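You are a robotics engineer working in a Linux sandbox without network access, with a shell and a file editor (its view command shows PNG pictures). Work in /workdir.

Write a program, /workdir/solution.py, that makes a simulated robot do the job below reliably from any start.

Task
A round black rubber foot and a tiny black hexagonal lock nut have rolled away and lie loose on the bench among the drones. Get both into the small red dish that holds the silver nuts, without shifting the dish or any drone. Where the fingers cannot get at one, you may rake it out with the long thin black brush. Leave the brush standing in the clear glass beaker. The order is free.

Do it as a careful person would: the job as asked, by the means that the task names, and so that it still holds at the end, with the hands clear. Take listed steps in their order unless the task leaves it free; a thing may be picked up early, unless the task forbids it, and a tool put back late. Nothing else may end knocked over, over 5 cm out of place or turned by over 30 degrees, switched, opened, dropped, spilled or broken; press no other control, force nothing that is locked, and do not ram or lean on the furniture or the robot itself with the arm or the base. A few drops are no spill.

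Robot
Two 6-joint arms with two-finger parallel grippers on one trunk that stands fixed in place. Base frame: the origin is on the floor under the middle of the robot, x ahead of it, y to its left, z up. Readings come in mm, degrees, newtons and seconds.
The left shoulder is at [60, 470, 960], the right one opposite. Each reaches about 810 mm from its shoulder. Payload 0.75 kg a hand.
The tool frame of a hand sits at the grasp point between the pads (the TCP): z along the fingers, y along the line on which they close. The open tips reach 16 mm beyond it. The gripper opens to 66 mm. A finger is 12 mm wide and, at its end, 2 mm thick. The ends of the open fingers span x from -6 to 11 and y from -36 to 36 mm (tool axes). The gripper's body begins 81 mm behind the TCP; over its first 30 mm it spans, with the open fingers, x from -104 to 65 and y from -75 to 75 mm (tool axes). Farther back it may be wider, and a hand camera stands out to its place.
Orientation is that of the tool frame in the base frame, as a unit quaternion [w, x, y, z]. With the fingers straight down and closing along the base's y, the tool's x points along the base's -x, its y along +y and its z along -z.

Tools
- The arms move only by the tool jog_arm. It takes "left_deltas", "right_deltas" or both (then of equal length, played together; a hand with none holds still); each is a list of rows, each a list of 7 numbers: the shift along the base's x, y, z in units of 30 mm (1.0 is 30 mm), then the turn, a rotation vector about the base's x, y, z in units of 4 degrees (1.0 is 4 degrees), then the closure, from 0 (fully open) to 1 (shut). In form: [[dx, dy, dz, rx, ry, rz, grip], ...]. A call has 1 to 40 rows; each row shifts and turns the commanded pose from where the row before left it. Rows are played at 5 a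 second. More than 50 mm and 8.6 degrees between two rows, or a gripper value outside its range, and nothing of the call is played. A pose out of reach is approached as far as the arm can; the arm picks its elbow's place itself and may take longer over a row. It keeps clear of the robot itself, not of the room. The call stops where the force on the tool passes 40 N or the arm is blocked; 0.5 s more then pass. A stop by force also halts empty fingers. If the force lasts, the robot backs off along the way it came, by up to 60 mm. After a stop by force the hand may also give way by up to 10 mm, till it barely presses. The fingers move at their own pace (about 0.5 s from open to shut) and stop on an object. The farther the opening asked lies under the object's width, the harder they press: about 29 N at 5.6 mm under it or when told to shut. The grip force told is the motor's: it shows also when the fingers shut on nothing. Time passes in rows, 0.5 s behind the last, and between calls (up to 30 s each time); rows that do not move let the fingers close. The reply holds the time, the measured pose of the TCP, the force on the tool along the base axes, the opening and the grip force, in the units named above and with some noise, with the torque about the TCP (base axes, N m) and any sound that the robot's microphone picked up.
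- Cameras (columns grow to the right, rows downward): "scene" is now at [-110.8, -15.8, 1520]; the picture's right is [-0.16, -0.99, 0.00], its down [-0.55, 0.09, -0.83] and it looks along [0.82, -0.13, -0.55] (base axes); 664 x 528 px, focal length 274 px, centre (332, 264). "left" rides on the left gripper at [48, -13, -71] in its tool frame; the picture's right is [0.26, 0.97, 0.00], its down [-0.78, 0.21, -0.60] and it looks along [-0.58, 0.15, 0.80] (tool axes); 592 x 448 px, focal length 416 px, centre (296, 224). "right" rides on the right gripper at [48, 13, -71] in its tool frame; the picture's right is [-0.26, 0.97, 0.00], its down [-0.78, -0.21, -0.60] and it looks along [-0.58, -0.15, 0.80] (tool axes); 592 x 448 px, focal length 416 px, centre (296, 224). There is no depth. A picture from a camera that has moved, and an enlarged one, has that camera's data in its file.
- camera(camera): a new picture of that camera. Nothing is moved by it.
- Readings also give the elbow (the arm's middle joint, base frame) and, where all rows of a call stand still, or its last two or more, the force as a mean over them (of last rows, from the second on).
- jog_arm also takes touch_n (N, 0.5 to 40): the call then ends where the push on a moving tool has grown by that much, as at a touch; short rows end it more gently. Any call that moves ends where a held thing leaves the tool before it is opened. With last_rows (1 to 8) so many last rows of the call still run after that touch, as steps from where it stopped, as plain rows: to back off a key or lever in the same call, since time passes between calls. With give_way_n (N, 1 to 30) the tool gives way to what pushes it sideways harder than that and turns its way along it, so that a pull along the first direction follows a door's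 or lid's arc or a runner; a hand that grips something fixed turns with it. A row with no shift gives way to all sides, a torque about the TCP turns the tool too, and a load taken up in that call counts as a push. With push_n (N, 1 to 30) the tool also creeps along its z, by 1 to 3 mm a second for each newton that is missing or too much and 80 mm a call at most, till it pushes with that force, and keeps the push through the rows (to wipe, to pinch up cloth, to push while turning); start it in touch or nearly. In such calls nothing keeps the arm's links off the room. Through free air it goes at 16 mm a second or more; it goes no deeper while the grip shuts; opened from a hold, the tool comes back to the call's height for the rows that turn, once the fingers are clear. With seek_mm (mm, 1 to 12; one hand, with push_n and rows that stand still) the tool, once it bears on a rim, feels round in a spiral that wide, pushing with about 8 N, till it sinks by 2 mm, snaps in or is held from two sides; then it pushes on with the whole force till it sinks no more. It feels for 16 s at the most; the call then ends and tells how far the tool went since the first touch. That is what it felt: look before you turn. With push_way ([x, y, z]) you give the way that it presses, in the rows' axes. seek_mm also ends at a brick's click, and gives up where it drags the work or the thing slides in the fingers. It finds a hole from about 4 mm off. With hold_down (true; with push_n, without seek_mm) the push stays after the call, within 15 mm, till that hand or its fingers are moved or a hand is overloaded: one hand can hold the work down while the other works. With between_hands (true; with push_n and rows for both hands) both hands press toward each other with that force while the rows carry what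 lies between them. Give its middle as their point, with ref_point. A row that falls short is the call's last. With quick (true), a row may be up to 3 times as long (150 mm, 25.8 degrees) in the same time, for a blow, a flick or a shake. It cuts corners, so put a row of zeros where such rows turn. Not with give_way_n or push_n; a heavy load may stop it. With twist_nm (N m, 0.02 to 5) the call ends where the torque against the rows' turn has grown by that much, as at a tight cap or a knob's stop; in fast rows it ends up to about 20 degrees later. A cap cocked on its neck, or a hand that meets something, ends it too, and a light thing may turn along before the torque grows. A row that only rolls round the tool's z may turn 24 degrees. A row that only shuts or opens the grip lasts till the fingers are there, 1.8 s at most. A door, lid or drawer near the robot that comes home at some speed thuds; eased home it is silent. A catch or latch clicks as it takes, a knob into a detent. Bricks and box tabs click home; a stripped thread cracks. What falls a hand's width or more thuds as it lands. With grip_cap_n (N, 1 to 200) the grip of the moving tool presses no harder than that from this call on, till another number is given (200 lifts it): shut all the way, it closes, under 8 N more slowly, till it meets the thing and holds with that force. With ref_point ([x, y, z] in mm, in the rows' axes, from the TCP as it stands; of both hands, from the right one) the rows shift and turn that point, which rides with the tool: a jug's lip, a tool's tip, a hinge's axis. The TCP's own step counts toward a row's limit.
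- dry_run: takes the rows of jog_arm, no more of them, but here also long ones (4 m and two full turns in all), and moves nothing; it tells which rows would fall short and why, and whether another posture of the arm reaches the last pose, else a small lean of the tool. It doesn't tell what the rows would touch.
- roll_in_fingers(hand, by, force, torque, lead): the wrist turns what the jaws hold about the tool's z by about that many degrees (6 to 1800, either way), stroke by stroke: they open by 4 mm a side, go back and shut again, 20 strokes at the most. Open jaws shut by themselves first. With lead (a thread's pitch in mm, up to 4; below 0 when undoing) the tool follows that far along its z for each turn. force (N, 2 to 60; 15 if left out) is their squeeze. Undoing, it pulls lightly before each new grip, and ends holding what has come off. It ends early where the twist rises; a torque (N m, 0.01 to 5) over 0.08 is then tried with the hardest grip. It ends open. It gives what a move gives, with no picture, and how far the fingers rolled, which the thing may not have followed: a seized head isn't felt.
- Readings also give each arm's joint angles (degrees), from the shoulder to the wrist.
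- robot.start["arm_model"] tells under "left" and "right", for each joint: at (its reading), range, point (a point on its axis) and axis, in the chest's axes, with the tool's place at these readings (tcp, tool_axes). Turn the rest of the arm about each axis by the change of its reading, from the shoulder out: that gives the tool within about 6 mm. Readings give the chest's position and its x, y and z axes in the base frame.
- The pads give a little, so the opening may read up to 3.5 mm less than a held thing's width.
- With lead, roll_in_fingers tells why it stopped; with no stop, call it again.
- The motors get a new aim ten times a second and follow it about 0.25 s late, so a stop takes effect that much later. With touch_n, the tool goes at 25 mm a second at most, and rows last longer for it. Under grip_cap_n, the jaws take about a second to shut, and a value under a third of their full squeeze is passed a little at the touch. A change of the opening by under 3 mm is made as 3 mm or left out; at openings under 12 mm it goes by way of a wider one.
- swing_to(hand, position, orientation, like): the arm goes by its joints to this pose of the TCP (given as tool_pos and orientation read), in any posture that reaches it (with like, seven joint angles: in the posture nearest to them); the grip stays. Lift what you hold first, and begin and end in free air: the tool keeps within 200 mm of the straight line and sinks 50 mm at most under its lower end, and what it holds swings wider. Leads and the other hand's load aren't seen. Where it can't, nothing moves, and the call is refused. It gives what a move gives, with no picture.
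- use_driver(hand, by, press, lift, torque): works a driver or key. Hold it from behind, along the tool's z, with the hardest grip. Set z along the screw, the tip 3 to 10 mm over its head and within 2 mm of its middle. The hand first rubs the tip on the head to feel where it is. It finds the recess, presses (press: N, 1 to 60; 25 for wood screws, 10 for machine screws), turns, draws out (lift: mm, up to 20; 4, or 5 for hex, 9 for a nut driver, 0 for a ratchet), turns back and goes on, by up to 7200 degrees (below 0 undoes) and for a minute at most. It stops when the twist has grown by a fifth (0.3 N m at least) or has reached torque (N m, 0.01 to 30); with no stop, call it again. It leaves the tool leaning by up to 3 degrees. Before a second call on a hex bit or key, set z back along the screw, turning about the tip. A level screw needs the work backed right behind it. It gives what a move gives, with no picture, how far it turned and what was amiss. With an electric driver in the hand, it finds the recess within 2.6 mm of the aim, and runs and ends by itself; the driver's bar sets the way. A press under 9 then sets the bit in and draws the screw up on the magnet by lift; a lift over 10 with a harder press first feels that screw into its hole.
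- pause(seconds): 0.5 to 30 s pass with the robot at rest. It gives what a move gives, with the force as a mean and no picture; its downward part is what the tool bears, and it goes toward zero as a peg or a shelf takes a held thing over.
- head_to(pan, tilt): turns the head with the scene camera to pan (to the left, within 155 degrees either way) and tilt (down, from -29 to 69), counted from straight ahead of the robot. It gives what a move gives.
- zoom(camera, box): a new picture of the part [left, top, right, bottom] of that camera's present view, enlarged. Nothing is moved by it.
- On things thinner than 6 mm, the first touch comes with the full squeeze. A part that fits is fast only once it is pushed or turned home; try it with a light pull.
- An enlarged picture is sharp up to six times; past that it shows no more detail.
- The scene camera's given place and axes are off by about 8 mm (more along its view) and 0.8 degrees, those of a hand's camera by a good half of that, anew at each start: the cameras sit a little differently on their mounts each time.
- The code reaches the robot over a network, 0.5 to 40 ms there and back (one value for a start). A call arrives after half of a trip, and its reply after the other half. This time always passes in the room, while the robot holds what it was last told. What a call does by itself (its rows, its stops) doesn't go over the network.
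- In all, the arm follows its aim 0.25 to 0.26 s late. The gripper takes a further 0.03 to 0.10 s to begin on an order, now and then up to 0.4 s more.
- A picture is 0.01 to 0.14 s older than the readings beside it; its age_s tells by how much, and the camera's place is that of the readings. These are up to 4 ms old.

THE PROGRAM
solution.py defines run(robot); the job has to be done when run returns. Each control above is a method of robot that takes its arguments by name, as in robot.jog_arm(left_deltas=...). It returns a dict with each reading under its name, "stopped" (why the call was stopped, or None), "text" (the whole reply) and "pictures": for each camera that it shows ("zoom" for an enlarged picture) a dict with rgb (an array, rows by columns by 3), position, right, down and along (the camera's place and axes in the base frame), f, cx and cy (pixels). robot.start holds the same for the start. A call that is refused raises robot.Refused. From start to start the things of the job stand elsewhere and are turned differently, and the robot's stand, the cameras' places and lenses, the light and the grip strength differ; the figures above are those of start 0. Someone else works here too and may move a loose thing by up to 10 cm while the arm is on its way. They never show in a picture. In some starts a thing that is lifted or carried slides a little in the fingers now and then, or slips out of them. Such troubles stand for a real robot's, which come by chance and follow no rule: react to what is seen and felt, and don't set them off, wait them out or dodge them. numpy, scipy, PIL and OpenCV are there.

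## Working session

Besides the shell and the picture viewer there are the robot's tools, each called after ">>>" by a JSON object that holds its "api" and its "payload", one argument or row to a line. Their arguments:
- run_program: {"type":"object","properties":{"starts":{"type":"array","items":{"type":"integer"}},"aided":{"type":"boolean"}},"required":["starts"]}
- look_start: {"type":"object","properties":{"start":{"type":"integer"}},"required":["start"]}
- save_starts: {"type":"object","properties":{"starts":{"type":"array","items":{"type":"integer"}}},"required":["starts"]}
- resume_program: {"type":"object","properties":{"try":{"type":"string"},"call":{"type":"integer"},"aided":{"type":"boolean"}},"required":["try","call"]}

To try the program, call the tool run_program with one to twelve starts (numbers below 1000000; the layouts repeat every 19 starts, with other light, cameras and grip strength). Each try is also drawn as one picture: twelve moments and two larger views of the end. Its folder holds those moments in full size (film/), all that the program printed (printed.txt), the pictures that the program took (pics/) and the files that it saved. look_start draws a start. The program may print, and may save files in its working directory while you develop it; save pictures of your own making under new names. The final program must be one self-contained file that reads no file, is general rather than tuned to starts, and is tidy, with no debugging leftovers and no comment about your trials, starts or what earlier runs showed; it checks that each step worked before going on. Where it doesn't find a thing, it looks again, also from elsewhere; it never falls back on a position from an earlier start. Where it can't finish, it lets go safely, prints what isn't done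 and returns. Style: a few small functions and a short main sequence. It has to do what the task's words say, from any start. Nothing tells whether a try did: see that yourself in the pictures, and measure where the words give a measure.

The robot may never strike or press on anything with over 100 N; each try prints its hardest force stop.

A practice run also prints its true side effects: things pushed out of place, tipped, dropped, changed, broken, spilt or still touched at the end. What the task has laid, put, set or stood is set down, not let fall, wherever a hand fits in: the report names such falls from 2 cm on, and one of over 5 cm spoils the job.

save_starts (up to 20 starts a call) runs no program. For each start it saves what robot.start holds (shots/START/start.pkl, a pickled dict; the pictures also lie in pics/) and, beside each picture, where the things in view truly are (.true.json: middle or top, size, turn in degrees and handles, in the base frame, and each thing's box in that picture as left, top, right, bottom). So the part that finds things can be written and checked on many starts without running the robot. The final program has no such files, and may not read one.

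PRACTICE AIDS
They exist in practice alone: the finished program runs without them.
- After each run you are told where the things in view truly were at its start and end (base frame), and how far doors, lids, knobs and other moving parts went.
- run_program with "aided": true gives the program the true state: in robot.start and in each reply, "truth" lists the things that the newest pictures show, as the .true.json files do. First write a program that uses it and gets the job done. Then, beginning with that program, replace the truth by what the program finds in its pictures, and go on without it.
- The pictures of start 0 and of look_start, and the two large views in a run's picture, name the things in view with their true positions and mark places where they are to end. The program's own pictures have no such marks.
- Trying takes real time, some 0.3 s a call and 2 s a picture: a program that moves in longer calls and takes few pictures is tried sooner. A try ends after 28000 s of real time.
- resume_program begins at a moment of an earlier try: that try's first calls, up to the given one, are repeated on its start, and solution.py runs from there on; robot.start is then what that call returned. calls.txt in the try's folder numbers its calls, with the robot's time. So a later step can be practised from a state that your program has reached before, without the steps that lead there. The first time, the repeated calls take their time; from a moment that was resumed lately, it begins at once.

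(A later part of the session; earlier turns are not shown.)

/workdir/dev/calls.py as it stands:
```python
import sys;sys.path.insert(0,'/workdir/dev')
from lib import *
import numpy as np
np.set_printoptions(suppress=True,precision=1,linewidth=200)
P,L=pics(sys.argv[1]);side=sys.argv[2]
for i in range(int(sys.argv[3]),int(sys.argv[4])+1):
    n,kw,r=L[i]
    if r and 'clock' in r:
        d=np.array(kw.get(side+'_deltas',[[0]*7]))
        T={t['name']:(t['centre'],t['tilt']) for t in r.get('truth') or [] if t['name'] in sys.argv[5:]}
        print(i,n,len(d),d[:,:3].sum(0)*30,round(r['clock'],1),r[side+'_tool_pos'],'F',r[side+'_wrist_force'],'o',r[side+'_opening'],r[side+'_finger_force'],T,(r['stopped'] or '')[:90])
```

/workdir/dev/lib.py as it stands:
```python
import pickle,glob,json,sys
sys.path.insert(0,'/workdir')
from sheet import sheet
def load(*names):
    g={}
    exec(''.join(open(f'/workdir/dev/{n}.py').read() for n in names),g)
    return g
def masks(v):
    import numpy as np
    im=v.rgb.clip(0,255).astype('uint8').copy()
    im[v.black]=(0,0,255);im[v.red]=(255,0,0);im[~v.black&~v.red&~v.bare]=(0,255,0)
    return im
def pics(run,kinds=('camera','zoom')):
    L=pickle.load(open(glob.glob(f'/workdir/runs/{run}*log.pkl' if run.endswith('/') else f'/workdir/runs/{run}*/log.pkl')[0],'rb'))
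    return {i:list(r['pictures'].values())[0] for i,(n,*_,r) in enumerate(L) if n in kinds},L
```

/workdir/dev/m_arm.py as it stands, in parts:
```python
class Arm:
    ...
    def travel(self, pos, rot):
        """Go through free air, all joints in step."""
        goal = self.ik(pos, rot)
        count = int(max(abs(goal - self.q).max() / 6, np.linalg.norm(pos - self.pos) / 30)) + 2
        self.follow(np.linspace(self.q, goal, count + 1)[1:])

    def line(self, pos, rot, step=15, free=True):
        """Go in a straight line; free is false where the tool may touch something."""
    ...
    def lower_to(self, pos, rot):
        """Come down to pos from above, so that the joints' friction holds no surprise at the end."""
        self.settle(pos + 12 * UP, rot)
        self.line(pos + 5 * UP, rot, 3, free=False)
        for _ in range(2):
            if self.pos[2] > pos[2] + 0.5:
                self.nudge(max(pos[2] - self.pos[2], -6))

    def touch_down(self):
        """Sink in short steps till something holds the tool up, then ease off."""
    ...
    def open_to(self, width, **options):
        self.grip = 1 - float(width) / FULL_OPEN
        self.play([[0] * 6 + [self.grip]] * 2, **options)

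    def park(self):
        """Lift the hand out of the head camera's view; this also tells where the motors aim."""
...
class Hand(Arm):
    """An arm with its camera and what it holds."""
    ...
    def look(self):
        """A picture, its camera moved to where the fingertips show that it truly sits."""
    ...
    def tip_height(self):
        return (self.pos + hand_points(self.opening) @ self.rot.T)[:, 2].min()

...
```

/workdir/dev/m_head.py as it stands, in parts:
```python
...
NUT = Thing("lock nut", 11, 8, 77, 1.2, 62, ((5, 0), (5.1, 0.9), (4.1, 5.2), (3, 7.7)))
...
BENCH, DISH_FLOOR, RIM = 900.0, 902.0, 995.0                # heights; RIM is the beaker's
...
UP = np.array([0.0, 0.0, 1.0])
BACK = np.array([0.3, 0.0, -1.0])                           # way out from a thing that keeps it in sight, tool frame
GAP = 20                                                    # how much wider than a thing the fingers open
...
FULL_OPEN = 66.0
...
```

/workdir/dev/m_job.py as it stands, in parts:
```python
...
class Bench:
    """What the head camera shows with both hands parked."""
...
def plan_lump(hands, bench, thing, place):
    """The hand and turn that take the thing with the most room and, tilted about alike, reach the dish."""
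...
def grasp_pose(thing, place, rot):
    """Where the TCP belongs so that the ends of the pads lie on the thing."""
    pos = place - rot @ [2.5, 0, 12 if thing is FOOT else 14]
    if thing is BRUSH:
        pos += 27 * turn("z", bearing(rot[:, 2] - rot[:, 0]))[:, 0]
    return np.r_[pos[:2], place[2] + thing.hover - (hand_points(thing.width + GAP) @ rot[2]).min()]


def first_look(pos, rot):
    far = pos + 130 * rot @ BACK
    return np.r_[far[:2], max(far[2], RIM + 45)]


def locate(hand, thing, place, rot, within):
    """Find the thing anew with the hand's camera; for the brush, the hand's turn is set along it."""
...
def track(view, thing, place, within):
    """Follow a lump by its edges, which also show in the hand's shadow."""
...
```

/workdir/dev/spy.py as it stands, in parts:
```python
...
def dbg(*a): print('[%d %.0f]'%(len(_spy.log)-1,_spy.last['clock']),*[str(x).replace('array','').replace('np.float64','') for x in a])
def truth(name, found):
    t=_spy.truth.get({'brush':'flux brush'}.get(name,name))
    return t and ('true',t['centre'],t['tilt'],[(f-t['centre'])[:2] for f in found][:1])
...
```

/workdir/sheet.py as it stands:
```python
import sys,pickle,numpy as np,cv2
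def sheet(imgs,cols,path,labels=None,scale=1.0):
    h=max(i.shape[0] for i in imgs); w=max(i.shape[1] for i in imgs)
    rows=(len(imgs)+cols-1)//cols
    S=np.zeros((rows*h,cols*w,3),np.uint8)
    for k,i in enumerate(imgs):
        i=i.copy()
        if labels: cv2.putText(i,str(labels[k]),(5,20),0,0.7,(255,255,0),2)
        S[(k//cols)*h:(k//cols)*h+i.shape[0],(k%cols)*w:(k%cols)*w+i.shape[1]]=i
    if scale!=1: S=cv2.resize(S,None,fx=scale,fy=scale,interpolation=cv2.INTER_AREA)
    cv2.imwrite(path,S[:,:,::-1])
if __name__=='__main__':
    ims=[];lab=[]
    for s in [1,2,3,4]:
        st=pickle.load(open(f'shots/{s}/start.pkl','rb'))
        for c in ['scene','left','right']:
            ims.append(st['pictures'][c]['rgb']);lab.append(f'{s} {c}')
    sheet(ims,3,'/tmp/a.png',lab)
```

>>> {"api": "run_program", "payload": {
  "starts": [0],
  "aided": true
}}

```text
start 0: the program ran to its end; ended at 190 s after 172 calls; force stops 0; side effects: none; picture: runs/014_start0/film.png
truly, at the start (base frame, mm): rubber foot middle [480.0, -165.0, 911.0], turned -97.0 degrees; nut dish middle [513.0, -24.0, 911.0], turned 171.0 degrees; lock nut middle [410.0, -263.0, 904.0], turned -70.0 degrees; flux brush middle [397.0, 102.0, 906.0], turned -90.0 degrees; lab beaker middle [582.0, 111.0, 947.0], turned -136.0 degrees; propeller nut middle [441.0, -225.0, 938.0], turned -90.0 degrees; long-range drone motor middle [441.0, -225.0, 920.0], turned to 0.0 degrees (shut 0.0, open 360.0); spare nut middle [487.0, -34.0, 906.0], turned -154.0 degrees; spare nut middle [494.0, -9.0, 906.0], turned 177.0 degrees; spare nut middle [510.0, -41.0, 906.0], turned -140.0 degrees; spare nut middle [518.0, -6.0, 906.0], turned -166.0 degrees; spare nut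 middle [533.0, -43.0, 906.0], turned -174.0 degrees; spare nut middle [544.0, -12.0, 906.0], turned -170.0 degrees; screw-on propeller middle [373.0, -475.0, 1000.0], turned -90.0 degrees; cargo drone motor middle [379.0, -486.0, 987.0], turned to -0.0 degrees (shut 0.0, open 360.0); long-range drone middle [535.0, -355.0, 945.0], turned -94.0 degrees
truly, at the end (base frame, mm): rubber foot middle [524.0, -29.0, 913.0], turned -40.0 degrees; nut dish middle [513.0, -24.0, 911.0], turned 171.0 degrees; lock nut middle [478.0, -29.0, 906.0], turned 149.0 degrees; flux brush middle [571.0, 82.0, 971.0], turned 84.0 degrees; lab beaker middle [577.0, 106.0, 947.0], turned -143.0 degrees; cargo drone tracking ball middle [412.0, -559.0, 1109.0], turned 178.0 degrees; cargo drone tracking ball middle [411.0, -543.0, 1076.0], turned 178.0 degrees; screw-on propeller middle [373.0, -475.0, 1000.0], turned -90.0 degrees; cargo drone motor middle [379.0, -486.0, 987.0], turned to -0.0 degrees (shut 0.0, open 360.0); propeller nut middle [412.0, -468.0, 938.0], turned -90.0 degrees; long-range drone motor middle [412.0, -468.0, 920.0], turned to 0.0 degrees (shut 0.0, open 360.0); cargo drone middle [489.0, -628.0, 1000.0], turned 178.0 degrees; propeller nut middle [441.0, -225.0, 938.0], turned -90.0 degrees; screw-on propeller middle [585.0, -482.0, 1000.0], turned -90.0 degrees; cargo drone motor middle [591.0, -493.0, 987.0], turned to -0.0 degrees (shut 0.0, open 360.0); long-range drone motor middle [441.0, -225.0, 920.0], turned to 0.0 degrees (shut 0.0, open 360.0)
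truly, parts that move: long-range drone motor turns from 0 (shut) to 360 (open) degrees: 0 at the start, 0 to 0 on the way, 0 at the end; cargo drone motor turns from 0 (shut) to 360 (open) degrees: -0 at the start, -0 to -0 on the way, -0 at the end; cargo drone motor turns from 0 (shut) to 360 (open) degrees: -0 at the start, -0 to -0 on the way, -0 at the end; long-range drone motor turns from 0 (shut) to 360 (open) degrees: 0 at the start, 0 to 0 on the way, 0 at the end; cargo drone motor turns from 0 (shut) to 360 (open) degrees: -0 at the start, -0 to -0 on the way, -0 at the end; long-range drone motor turns from 0 (shut) to 360 (open) degrees: 0 at the start, 0 to 0 on the way, 0 at the end; long-range drone motor turns from 0 (shut) to 360 (open) degrees: 0 at the start, 0 to 0 on the way, 0 at the end; cargo drone motor turns from 0 (shut) to 360 (open) degrees: -0 at the start, -0 to -0 on the way, -0 at the end
```

```bash
cd /workdir; grep -v mount $(ls -d runs/* | tail -1)/dev.txt
```

```text
[10 9] bench: beaker [587. 106. 995.] dish [519.4 -29.2 900. ] sights [[([ 417.4, -268.1])], [([ 490. , -170.4])], [([395.5, 146. ])]] [[22, 15, 5, 0], [21, -12, 5, 0], [-1, 18, 5, 0], [-2, -18, 5, 0], [-24, 17, 5, 0], [-29, -16, 5, 0]]
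[10 9] plan 18.5 right (10, -80, 20)
[13 15] locate lock nut [([-14.1,   5.6])] ('true', [410.0, -263.0, 904.0], 0, [([-6.6,  0.5])])
[13 15] track [ 0. -1.  0.] 72
[15 17] track [ 3.5 -1.   0. ] 83
[25 27] touch [-0.9 -1.1 -0.6 -0.3  1.7  3.7] [2.4, 2.2, 18.9]
[27 28] track [ 1.5 -0.5  0. ] 69
[27 28] level 900.0 off [0.5 0.8 1.1]
[32 33] track [-0.5  0.5  0. ] 68
[32 33] level 900.0 off [ 0.1 -0.1 -0.3]
[33 35] soft 10.1 [-0.2 -0.6 -1.1]
[34 37] gripped 9.0 900.0 [-2.6, -3.0, 6.9]
[35 38] lifted 9.0 base [ 3.5  0.  16.7]
[35 38] spot [21.  2.  0.] cost,more,swing,clear,room [-2.  10.  30.   7.2  7.5]
[37 45] dish [ 2.9 -5.4 -3.5] twist [-1.2  0.8 -1.6] seen 198 48.1 ('true', [513.0, -24.0, 911.0], 0, [([-0.3, -7. ])])
[39 46] dish [ 2.  -2.1 -2.1] twist [-1.1  0.9 -1.5] seen 206 66.7 ('true', [513.0, -24.0, 911.0], 0, [([ 0.7, -6.5])])
   STOP jog_arm stopped in row 5 (right hand): the held thing left the tool; the commanded pose is now the measured one
Trouble: the right arm stopped: stopped in row 5 (right hand): the held thing left the tool; the commanded pose is now the measured one
[49 56] bench: beaker [587. 106. 995.] dish [519.4 -29.2 900. ] sights [[], [([ 490.1, -170.5])], [([395.5, 146. ])]] [[22, 13, 5, 0], [21, -12, 5, 0], [-1, 18, 5, 0], [-2, -18, 5, 0], [-24, 16, 5, 0], [-29, -16, 5, 0]]
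Trouble: the lock nut or its place is not in sight
[54 56] bench: beaker [587. 106. 995.] dish [519.3 -29.1 900. ] sights [[], [([ 490.1, -170.5])], [([395.4, 146. ])]] [[22, 13, 5, 0], [21, -12, 5, 0], [-1, 18, 5, 0], [-2, -18, 5, 0], [-24, 17, 5, 0], [-29, -16, 5, 0]]
Trouble: the lock nut or its place is not in sight
[59 56] bench: beaker [587. 106. 995.] dish [519.4 -29.2 900. ] sights [[], [([ 490.1, -170.5])], [([395.5, 146. ])]] [[22, 13, 5, 0], [21, -12, 5, 0], [1, 17, 5, 0], [-2, -18, 5, 0], [-24, 17, 5, 0], [-29, -16, 5, 0]]
[59 56] plan 6.7 right (20, 0, 20)
[62 62] locate rubber foot [([-16.9,   0.1])] ('true', [480.0, -165.0, 911.0], 0, [([-6.9, -5.4])])
[62 62] track [0.5 0.  0. ] 95
[64 64] track [-4.  11.5  0. ] 5
Trouble: the rubber foot is no longer before the fingers
[72 70] bench: beaker [587. 106. 995.] dish [519.4 -29.2 900. ] sights [[], [([ 394.8, -188.1])], [([395.4, 146. ])]] [[22, 13, 5, 0], [21, -12, 5, 0], [-1, 18, 5, 0], [-2, -18, 5, 0], [-24, 16, 5, 0], [-29, -16, 5, 0]]
[72 70] plan 7.7 right (20, -20, 20)
[75 75] locate rubber foot [([-16.8,  -0.6])] ('true', [385.0, -182.0, 911.0], 0, [([-7. , -6.7])])
[75 75] track [0.5 0.  0. ] 96
[77 77] track [3.5 0.  0. ] 94
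[88 88] touch [0.1 0.  0.2 0.7 0.6 2.5 4.5] [0.9, 2.3, 17.9]
[90 89] track [3. 1. 0.] 94
[90 89] level 899.2 off [ 2.6 -0.6  9. ]
[95 94] track [0.5 0.5 0. ] 86
[95 94] level 899.2 off [-0.5  0.6  0.4]
[96 96] soft 23.4 [ 0.7 -0.6 -1.2]
[97 98] gripped 21.2 899.2 [2.5, 4.4, 8.8]
[98 99] lifted 21.2 base [ 7.5  0.  24. ]
[98 99] spot [-12.   0.   0.] cost,more,swing,clear,room [-5.   5.  30.   5.4 15.3]
[100 102] dish [ 0.7 -2.7 -0.6] twist [-1.3  1.7 -0.4] seen 218 47.6 ('true', [513.0, -24.0, 911.0], 0, [([-2.2, -7. ])])
[102 104] dish [-0.2 -1.  -1.8] twist [-1.3  1.7 -0.3] seen 250 64.6 ('true', [513.0, -24.0, 911.0], 0, [([-1.3, -6.7])])
[106 108] above [-0.1 -0.3  4.5] 21.2 ('err', ([1.3, 3.4]), 'z', 905.0, 'tilt', 6, 'dish', [513.0, -24.0])
[110 112] touch [0.1 2.1 2.2 4.1] [27.2, 21.6, 4.7]
[111 113] down [ 0.1 -0.6  1.4] ('err', ([1.3, 3.4]), 'z', 902.0, 'tilt', 6, 'dish', [513.0, -24.0])
[113 117] left ('err', ([0.4, 3.2]), 'z', 902.0, 'tilt', 0, 'dish', [513.0, -24.0])
[121 123] bench: beaker [587. 106. 995.] dish [519.3 -28.9 900. ] sights [[], [], [([395.5, 146. ])]] [[-17, 4, 12, 1], [22, 13, 5, 0], [21, -12, 5, 0], [0, 17, 5, 0], [-2, -18, 5, 0], [-9, -6, 5, 0], [-21, 19, 5, 0], [-28, -17, 5, 0]]
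[121 123] plan 1.0 left ((-54.620474555258525), 30, 0, -20)
[124 129] locate brush [([ -6.1, -10.3])] ('true', [397.0, 102.0, 906.0], 90, [([-7.6, 33.7])])
[126 131] locate brush [([1.4, 3.5])] ('true', [397.0, 102.0, 906.0], 90, [([-6.2, 37.1])])
[132 138] touch [0.4 1.4 3.3] [-0.3, 2.2, 9.9]
[133 139] level 905.3 off [-0.1  0.8  1.2]
[137 144] level 905.3 off [ 1.2 -0.6 -0. ]
[138 147] soft 6.5 [ 0.4  1.6 -1.1]
[139 148] gripped 5.8 905.3 [2.0, -0.9, 5.8]
[140 151] lifted 5.8 base [26.7 -0.   4.7]
[143 159] beaker [587. 106. 995.] end [ 609.    99.2 1015.5] expected [ 586.9  106.4 1015.5] 5.8 ('brush-beaker', ([ -7., -21., 163.]), [1027.0, 1192.0], 'tilt', 87, 'beaker', [582.0, 111.0, 947.0], 0)
[145 160] beaker [588. 106. 995.] end [ 584.5  106.7 1014.8] expected [ 563.4  114.  1014.8] 5.8 ('brush-beaker', ([-31., -13., 162.]), [1026.0, 1191.0], 'tilt', 87, 'beaker', [582.0, 111.0, 947.0], 0)
[160 176] touch [ 0.9  1.   0.1 -0.1  0.  -0.2  0.6 -0.4 -0.2  0.3  0.1  0.2  1.1  2.7] [3.1, -0.5, 7.4]
[161 177] floor ('brush-beaker', ([-32., -15.,  40.]), [904.0, 1069.0], 'tilt', 88, 'beaker', [582.0, 111.0, 947.0], 0)
[162 179] leaned ('brush-beaker', ([-22., -26.,  38.]), [903.0, 1067.0], 'tilt', 88, 'beaker', [582.0, 111.0, 947.0], 0)
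[164 182] released ('brush-beaker', ([ -6., -24.,  24.]), [894.0, 1048.0], 'tilt', 58, 'beaker', [577.0, 106.0, 947.0], 0)
[172 190] bench: beaker [582. 101. 995.] dish [519.3 -28.9 900. ] sights [[], [], []] [[-17, 4, 12, 1], [23, 13, 5, 0], [21, -12, 5, 0], [0, 17, 5, 0], [-2, -18, 5, 0], [-12, -8, 5, 0], [-20, 19, 5, 0], [-30, -16, 5, 0]]
Not done: lock nut
```

```bash
cd /workdir; python dev/calls.py 014 right 38 42 'lock nut'; python dev/calls.py 014 left 159 165 'lab beaker' 'flux brush'; python - <<'E'
import sys;sys.path.insert(0,'/workdir/dev')
from lib import *
P,L=pics('014')
print([i for i in P if i>120])
sheet([P[i]['rgb'] for i in (126,143,145,172)]+[P[170]['rgb'],P[102]['rgb']],3,'/tmp/a.png',[126,143,145,172,170,102],0.9)
E
```

```text
38 jog_arm 3 [ 10.6  29.5 -26.2] 45.9 [476.7, -74.7, 950.6] F [-17.4, -16.0, -2.1] o 7.6 24.6 {'lock nut': ([477.0, -66.0, 936.0], 11)} 
40 jog_arm 5 [12.4 42.5 -6.3] 47.8 [490.3, -31.7, 946.3] F [-4.2, -3.2, -1.1] o 0.0 0.1 {'lock nut': ([478.0, -30.0, 906.0], 98)} stopped in row 5 (right hand): the held thing left the tool; the commanded pose is now the
41 jog_arm 2 [0. 0. 0.] 49.4 [489.8, -32.1, 946.3] F [-13.2, -10.9, -5.3] o 11.9 0.0 {'lock nut': ([478.0, -30.0, 906.0], 98)} 
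42 jog_arm 7 [-26.3 -34.9 146.4] 51.3 [467.9, -60.3, 1076.0] F [-2.0, -1.6, -10.7] o 11.9 0.1 {'lock nut': ([478.0, -30.0, 906.0], 98)} 
159 jog_arm 2 [ 0.  0. -2.] 175.5 [554.0, 115.2, 1007.8] F [2.5, -1.3, 6.1] o 5.8 28.8 {'flux brush': ([550.0, 97.0, 987.0], 87), 'lab beaker': ([582.0, 111.0, 947.0], 0)} 
160 jog_arm 2 [ 0.  0. -2.] 176.5 [554.1, 115.0, 1007.4] F [3.1, -0.5, 7.4] o 5.8 29.2 {'flux brush': ([550.0, 96.0, 987.0], 87), 'lab beaker': ([582.0, 111.0, 948.0], 0)} 
161 jog_arm 2 [0.  0.  2.7] 177.4 [554.1, 115.1, 1007.0] F [-4.2, 1.5, 4.2] o 5.8 29.2 {'flux brush': ([550.0, 96.0, 987.0], 88), 'lab beaker': ([582.0, 111.0, 947.0], 0)} 
162 jog_arm 6 [ 10.2 -18.6   5.5] 179.2 [564.2, 100.0, 1006.9] F [-16.7, 10.8, -3.4] o 5.8 29.4 {'flux brush': ([560.0, 85.0, 985.0], 88), 'lab beaker': ([582.0, 111.0, 947.0], 0)} 
163 jog_arm 2 [0. 0. 0.] 180.3 [564.2, 99.7, 1006.8] F [-13.3, 8.1, -1.1] o 27.7 0.1 {'flux brush': ([563.0, 76.0, 977.0], 63), 'lab beaker': ([579.0, 107.0, 951.0], 6)} 
164 jog_arm 8 [-31.3  42.9  52. ] 182.4 [537.6, 136.5, 1043.3] F [17.1, -10.1, 0.9] o 28.1 0.1 {'flux brush': ([571.0, 82.0, 971.0], 58), 'lab beaker': ([577.0, 106.0, 947.0], 0)} 
165 jog_arm 3 [-14.   18.7  19.3] 183.6 [524.5, 155.8, 1065.2] F [16.4, -7.8, 1.4] o 28.1 0.0 {'flux brush': ([571.0, 82.0, 971.0], 58), 'lab beaker': ([577.0, 106.0, 947.0], 0)} 
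[121, 124, 126, 143, 145, 168, 169, 170, 171, 172]
```

View /tmp/a.png

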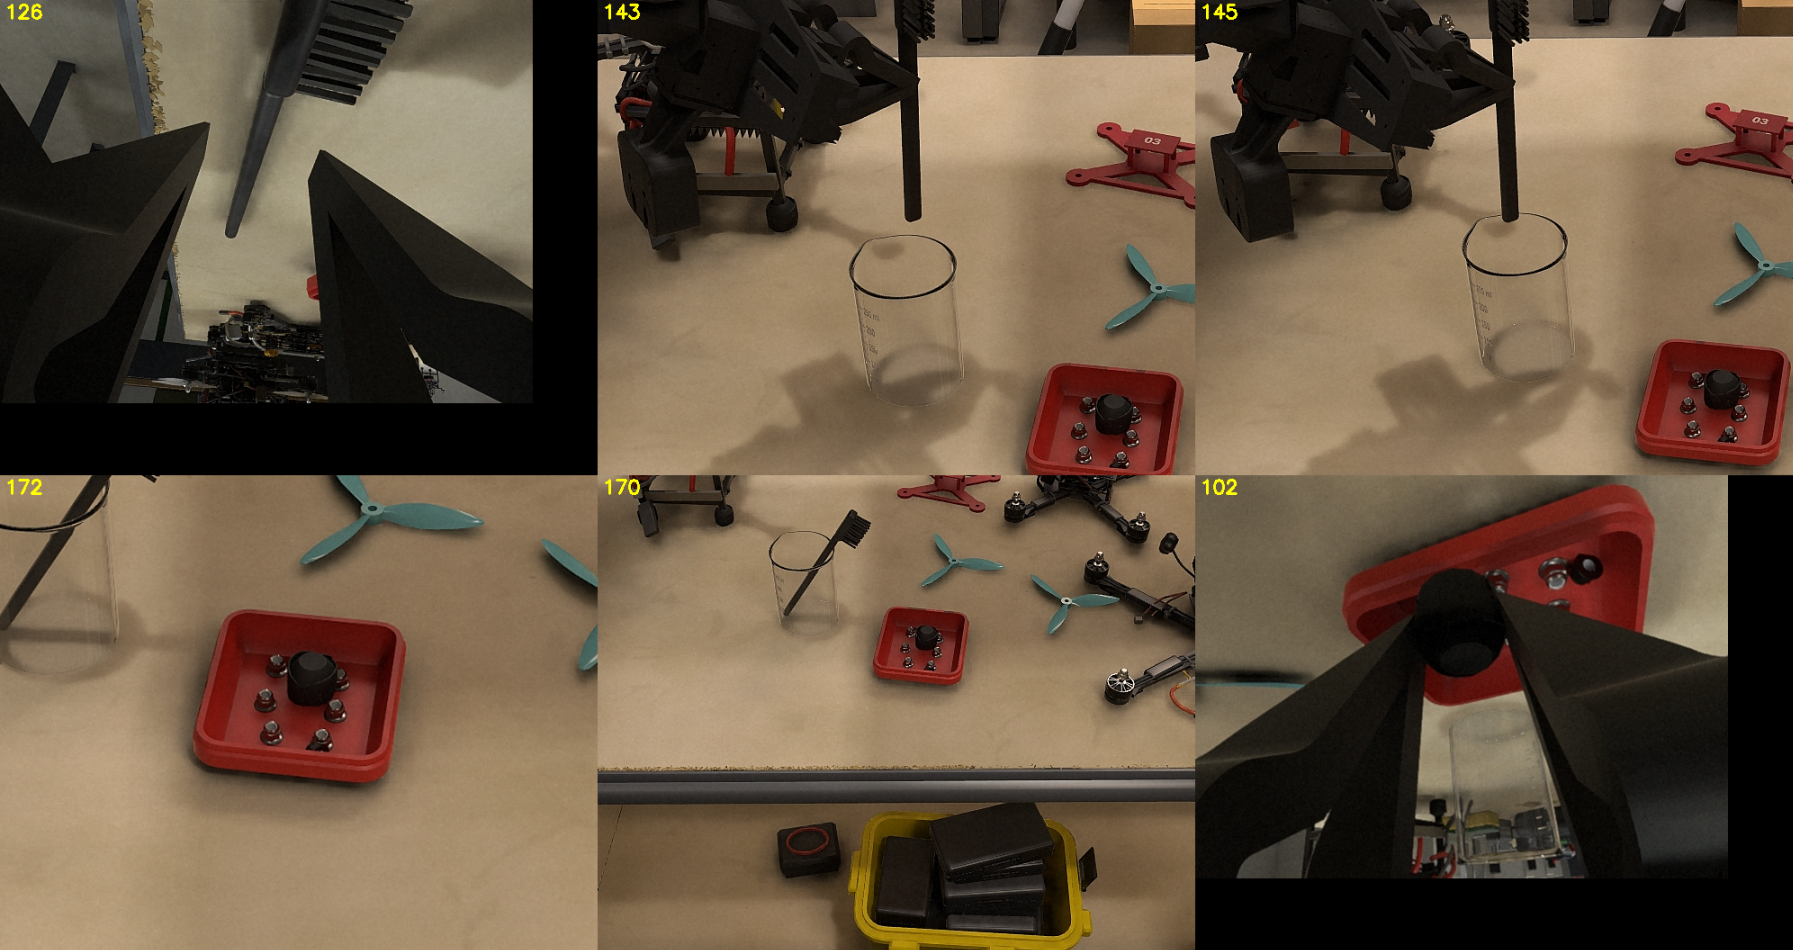

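```bash
cd /workdir; cat > dev/build.sh <<'E'
cd /workdir; cat dev/m_head.py dev/m_see.py dev/m_arm.py dev/m_job.py ${1:+dev/$1.py} dev/spy.py > solution.py; python -m py_compile solution.py
E
cat > dev/exp.py <<'E'

def run(robot):
    hands = [Hand(robot, side) for side in ("left", "right")]
    for hand in hands: hand.park()
    robot.head_to(pan=0, tilt=47)
    bench = Bench(robot); thing=NUT
    place=bench.sights[NUT][0].place
    hand, rot = plan_lump(hands, bench, thing, place)
    pos = first_look(grasp_pose(thing, place, rot), rot)
    hand.travel(np.r_[pos[:2], max(pos[2], RIM + 100)], rot)
    hand.line(pos, rot, 25)
    place, rot = locate(hand, thing, place, rot, 50)
    hand.grip = 1 - (thing.width + GAP) / FULL_OPEN
    hand.line(grasp_pose(thing, place, rot) + 45 * rot @ BACK, rot)
    place=track(hand.look(), thing, place, 16)
    pos = grasp_pose(thing, place, rot)
    hand.lower_to(pos + (8 - thing.hover) * UP, rot)
    hand.touch_down()
    place = np.r_[place[:2], hand.tip_height()]
    def nut():
        t=_spy.truth['lock nut'];return t['centre'],t['yaw'],t['tilt'],t['foot_top_z']
    for h in (6,5,4,3,2,1.2):
        place = track(hand.look(), thing, place, 11)
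        pos = grasp_pose(thing, place, rot)+(h-1.2)*UP
        hand.line(hand.pos + 8 * UP, rot, 4, free=False)
        hand.lower_to(pos, rot)
        z0=hand.tip_height()-place[2]
        hand.open_to(0, grip_cap_n=6);a=hand.opening;z1=hand.tip_height()-place[2]
        hand.open_to(0, grip_cap_n=200)
        dbg('H',h,np.array([z0,z1,hand.tip_height()-place[2]]),'soft',a,'hard',hand.opening,nut())
        hand.open_to(31)
E
sh dev/build.sh exp
```

```text
(no output)
```

>>> {"api": "run_program", "payload": {
  "starts": [3],
  "aided": true
}}

```text
start 3: the program ran to its end; ended at 81 s after 73 calls; force stops 0; side effects: none; picture: runs/015_start3/film.png
truly, at the start (base frame, mm): rubber foot middle [320.0, 4.0, 911.0], turned 52.0 degrees; nut dish middle [449.0, 69.0, 911.0], turned -46.0 degrees; flux brush middle [347.0, 152.0, 906.0], turned -90.0 degrees; lab beaker middle [434.0, 396.0, 947.0], turned -10.0 degrees; cargo drone tracking ball middle [362.0, -509.0, 1109.0], turned 178.0 degrees; cargo drone tracking ball middle [361.0, -493.0, 1076.0], turned 178.0 degrees; screw-on propeller middle [323.0, -425.0, 1000.0], turned -90.0 degrees; cargo drone motor middle [329.0, -436.0, 987.0], turned to -0.0 degrees (shut 0.0, open 360.0); propeller nut middle [362.0, -418.0, 938.0], turned -90.0 degrees; cargo drone middle [439.0, -578.0, 1000.0], turned 178.0 degrees; long-range drone motor middle [362.0, -418.0, 920.0], turned to 0.0 degrees (shut 0.0, open 360.0); screw-on propeller middle [535.0, -432.0, 1000.0], turned -90.0 degrees; screw-on propeller middle [310.0, -720.0, 1000.0], turned -90.0 degrees; cargo drone motor middle [541.0, -443.0, 987.0], turned to -0.0 degrees (shut 0.0, open 360.0); cargo drone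 tracking ball middle [567.0, -536.0, 1000.0], turned 178.0 degrees; spare nut middle [445.0, 96.0, 906.0], turned -30.0 degrees
truly, at the end (base frame, mm): rubber foot middle [320.0, 4.0, 911.0], turned 52.0 degrees; nut dish middle [449.0, 69.0, 911.0], turned -46.0 degrees; lock nut middle [364.0, -219.0, 904.0], turned -86.0 degrees; flux brush middle [347.0, 152.0, 906.0], turned -90.0 degrees; lab beaker middle [434.0, 396.0, 947.0], turned -10.0 degrees; long-range drone motor middle [391.0, -175.0, 920.0], turned to 0.0 degrees (shut 0.0, open 360.0); long-range drone middle [485.0, -305.0, 945.0], turned -94.0 degrees; long-range drone motor middle [362.0, -418.0, 920.0], turned to 0.0 degrees (shut 0.0, open 360.0); propeller middle [532.0, -141.0, 904.0], turned 157.0 degrees; cargo drone motor middle [329.0, -436.0, 987.0], turned to -0.0 degrees (shut 0.0, open 360.0); screw-on propeller middle [323.0, -425.0, 1000.0], turned -90.0 degrees; long-range drone motor middle [590.0, -186.0, 920.0], turned to 0.0 degrees (shut 0.0, open 360.0); box clasp middle [345.0, -181.0, 644.0], turned to 0.0 degrees (shut 0.0, open 120.0); spare nut middle [455.0, 45.0, 906.0], turned -39.0 degrees; spare nut middle [435.0, 57.0, 906.0], turned -22.0 degrees; long-range drone motor middle [552.0, -436.0, 920.0], turned to 0.0 degrees (shut 0.0, open 360.0)
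truly, parts that move: cargo drone motor turns from 0 (shut) to 360 (open) degrees: -0 at the start, -0 to -0 on the way, -0 at the end; long-range drone motor turns from 0 (shut) to 360 (open) degrees: 0 at the start, 0 to 0 on the way, 0 at the end; cargo drone motor turns from 0 (shut) to 360 (open) degrees: -0 at the start, -0 to -0 on the way, -0 at the end; cargo drone motor turns from 0 (shut) to 360 (open) degrees: -0 at the start, -0 to -0 on the way, -0 at the end; long-range drone motor turns from 0 (shut) to 360 (open) degrees: 0 at the start, 0 to 0 on the way, 0 at the end; cargo drone motor turns from 0 (shut) to 360 (open) degrees: -0 at the start, -0 to -0 on the way, -0 at the end; long-range drone motor turns from 0 (shut) to 360 (open) degrees: 0 at the start, 0 to 0 on the way, 0 at the end; long-range drone motor turns from 0 (shut) to 360 (open) degrees: 0 at the start, 0 to 0 on the way, 0 at the end
```

```bash
cd /workdir; grep -v mount $(ls -d runs/* | tail -1)/dev.txt
```

```text
[10 7] bench: beaker [436. 410. 995.] dish [454.1  78.4 900. ] sights [[([ 367.4, -207.9])], [([325.4,  11.7])], [([341.4, 209. ])]] [[28, 17, 5, 0], [2, 19, 5, 0], [22, -15, 5, 0], [-21, 12, 5, 0], [-1, -16, 5, 0], [-24, -14, 5, 0]]
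[10 7] plan 20.0 right (20, -70, 30)
[13 13] locate lock nut [([-16.6,   2.6])] ('true', [360.0, -213.0, 904.0], 0, [([-9.2,  7.7])])
[13 13] track [ 0.5 -0.5  0. ] 77
[15 15] track [ 2.5 -2.5  0. ] 76
[23 24] touch [-0.2 -0.6 -0.3  1.6  3.4] [-1.3, 2.9, 15.9]
[25 25] track [1. 0. 0.] 67
[32 34] H 6 [6.1 3.8 3.7] soft 0.0 hard 0.0 ([364.0, -215.0, 904.0], -82.0, 1, [900.0, 908.0])
[34 35] track [ 3. -4.  0.] 69
[40 43] H 5 [4.7 2.7 2.6] soft 7.3 hard 7.3 ([364.0, -217.0, 904.0], -85.0, 0, [900.0, 908.0])
[42 44] track [ 0.5 -1.   0. ] 65
[48 52] H 4 [3.8 2.2 2.1] soft 7.7 hard 7.7 ([363.0, -218.0, 904.0], -85.0, 0, [900.0, 908.0])
[50 54] track [-0.5  0.   0. ] 62
[56 62] H 3 [2.5 0.1 0.1] soft 7.7 hard 7.7 ([364.0, -218.0, 904.0], -86.0, 2, [900.0, 908.0])
[58 63] track [ 0.5 -0.5  0. ] 62
[64 71] H 2 [2.  0.1 0.1] soft 8.0 hard 8.0 ([364.0, -219.0, 904.0], -85.0, 1, [900.0, 908.0])
[66 72] track [ 0.  -0.5  0. ] 59
[72 80] H 1.2 [ 1.6 -0.1 -0.1] soft 7.7 hard 7.7 ([364.0, -219.0, 904.0], -86.0, 1, [900.0, 908.0])
```

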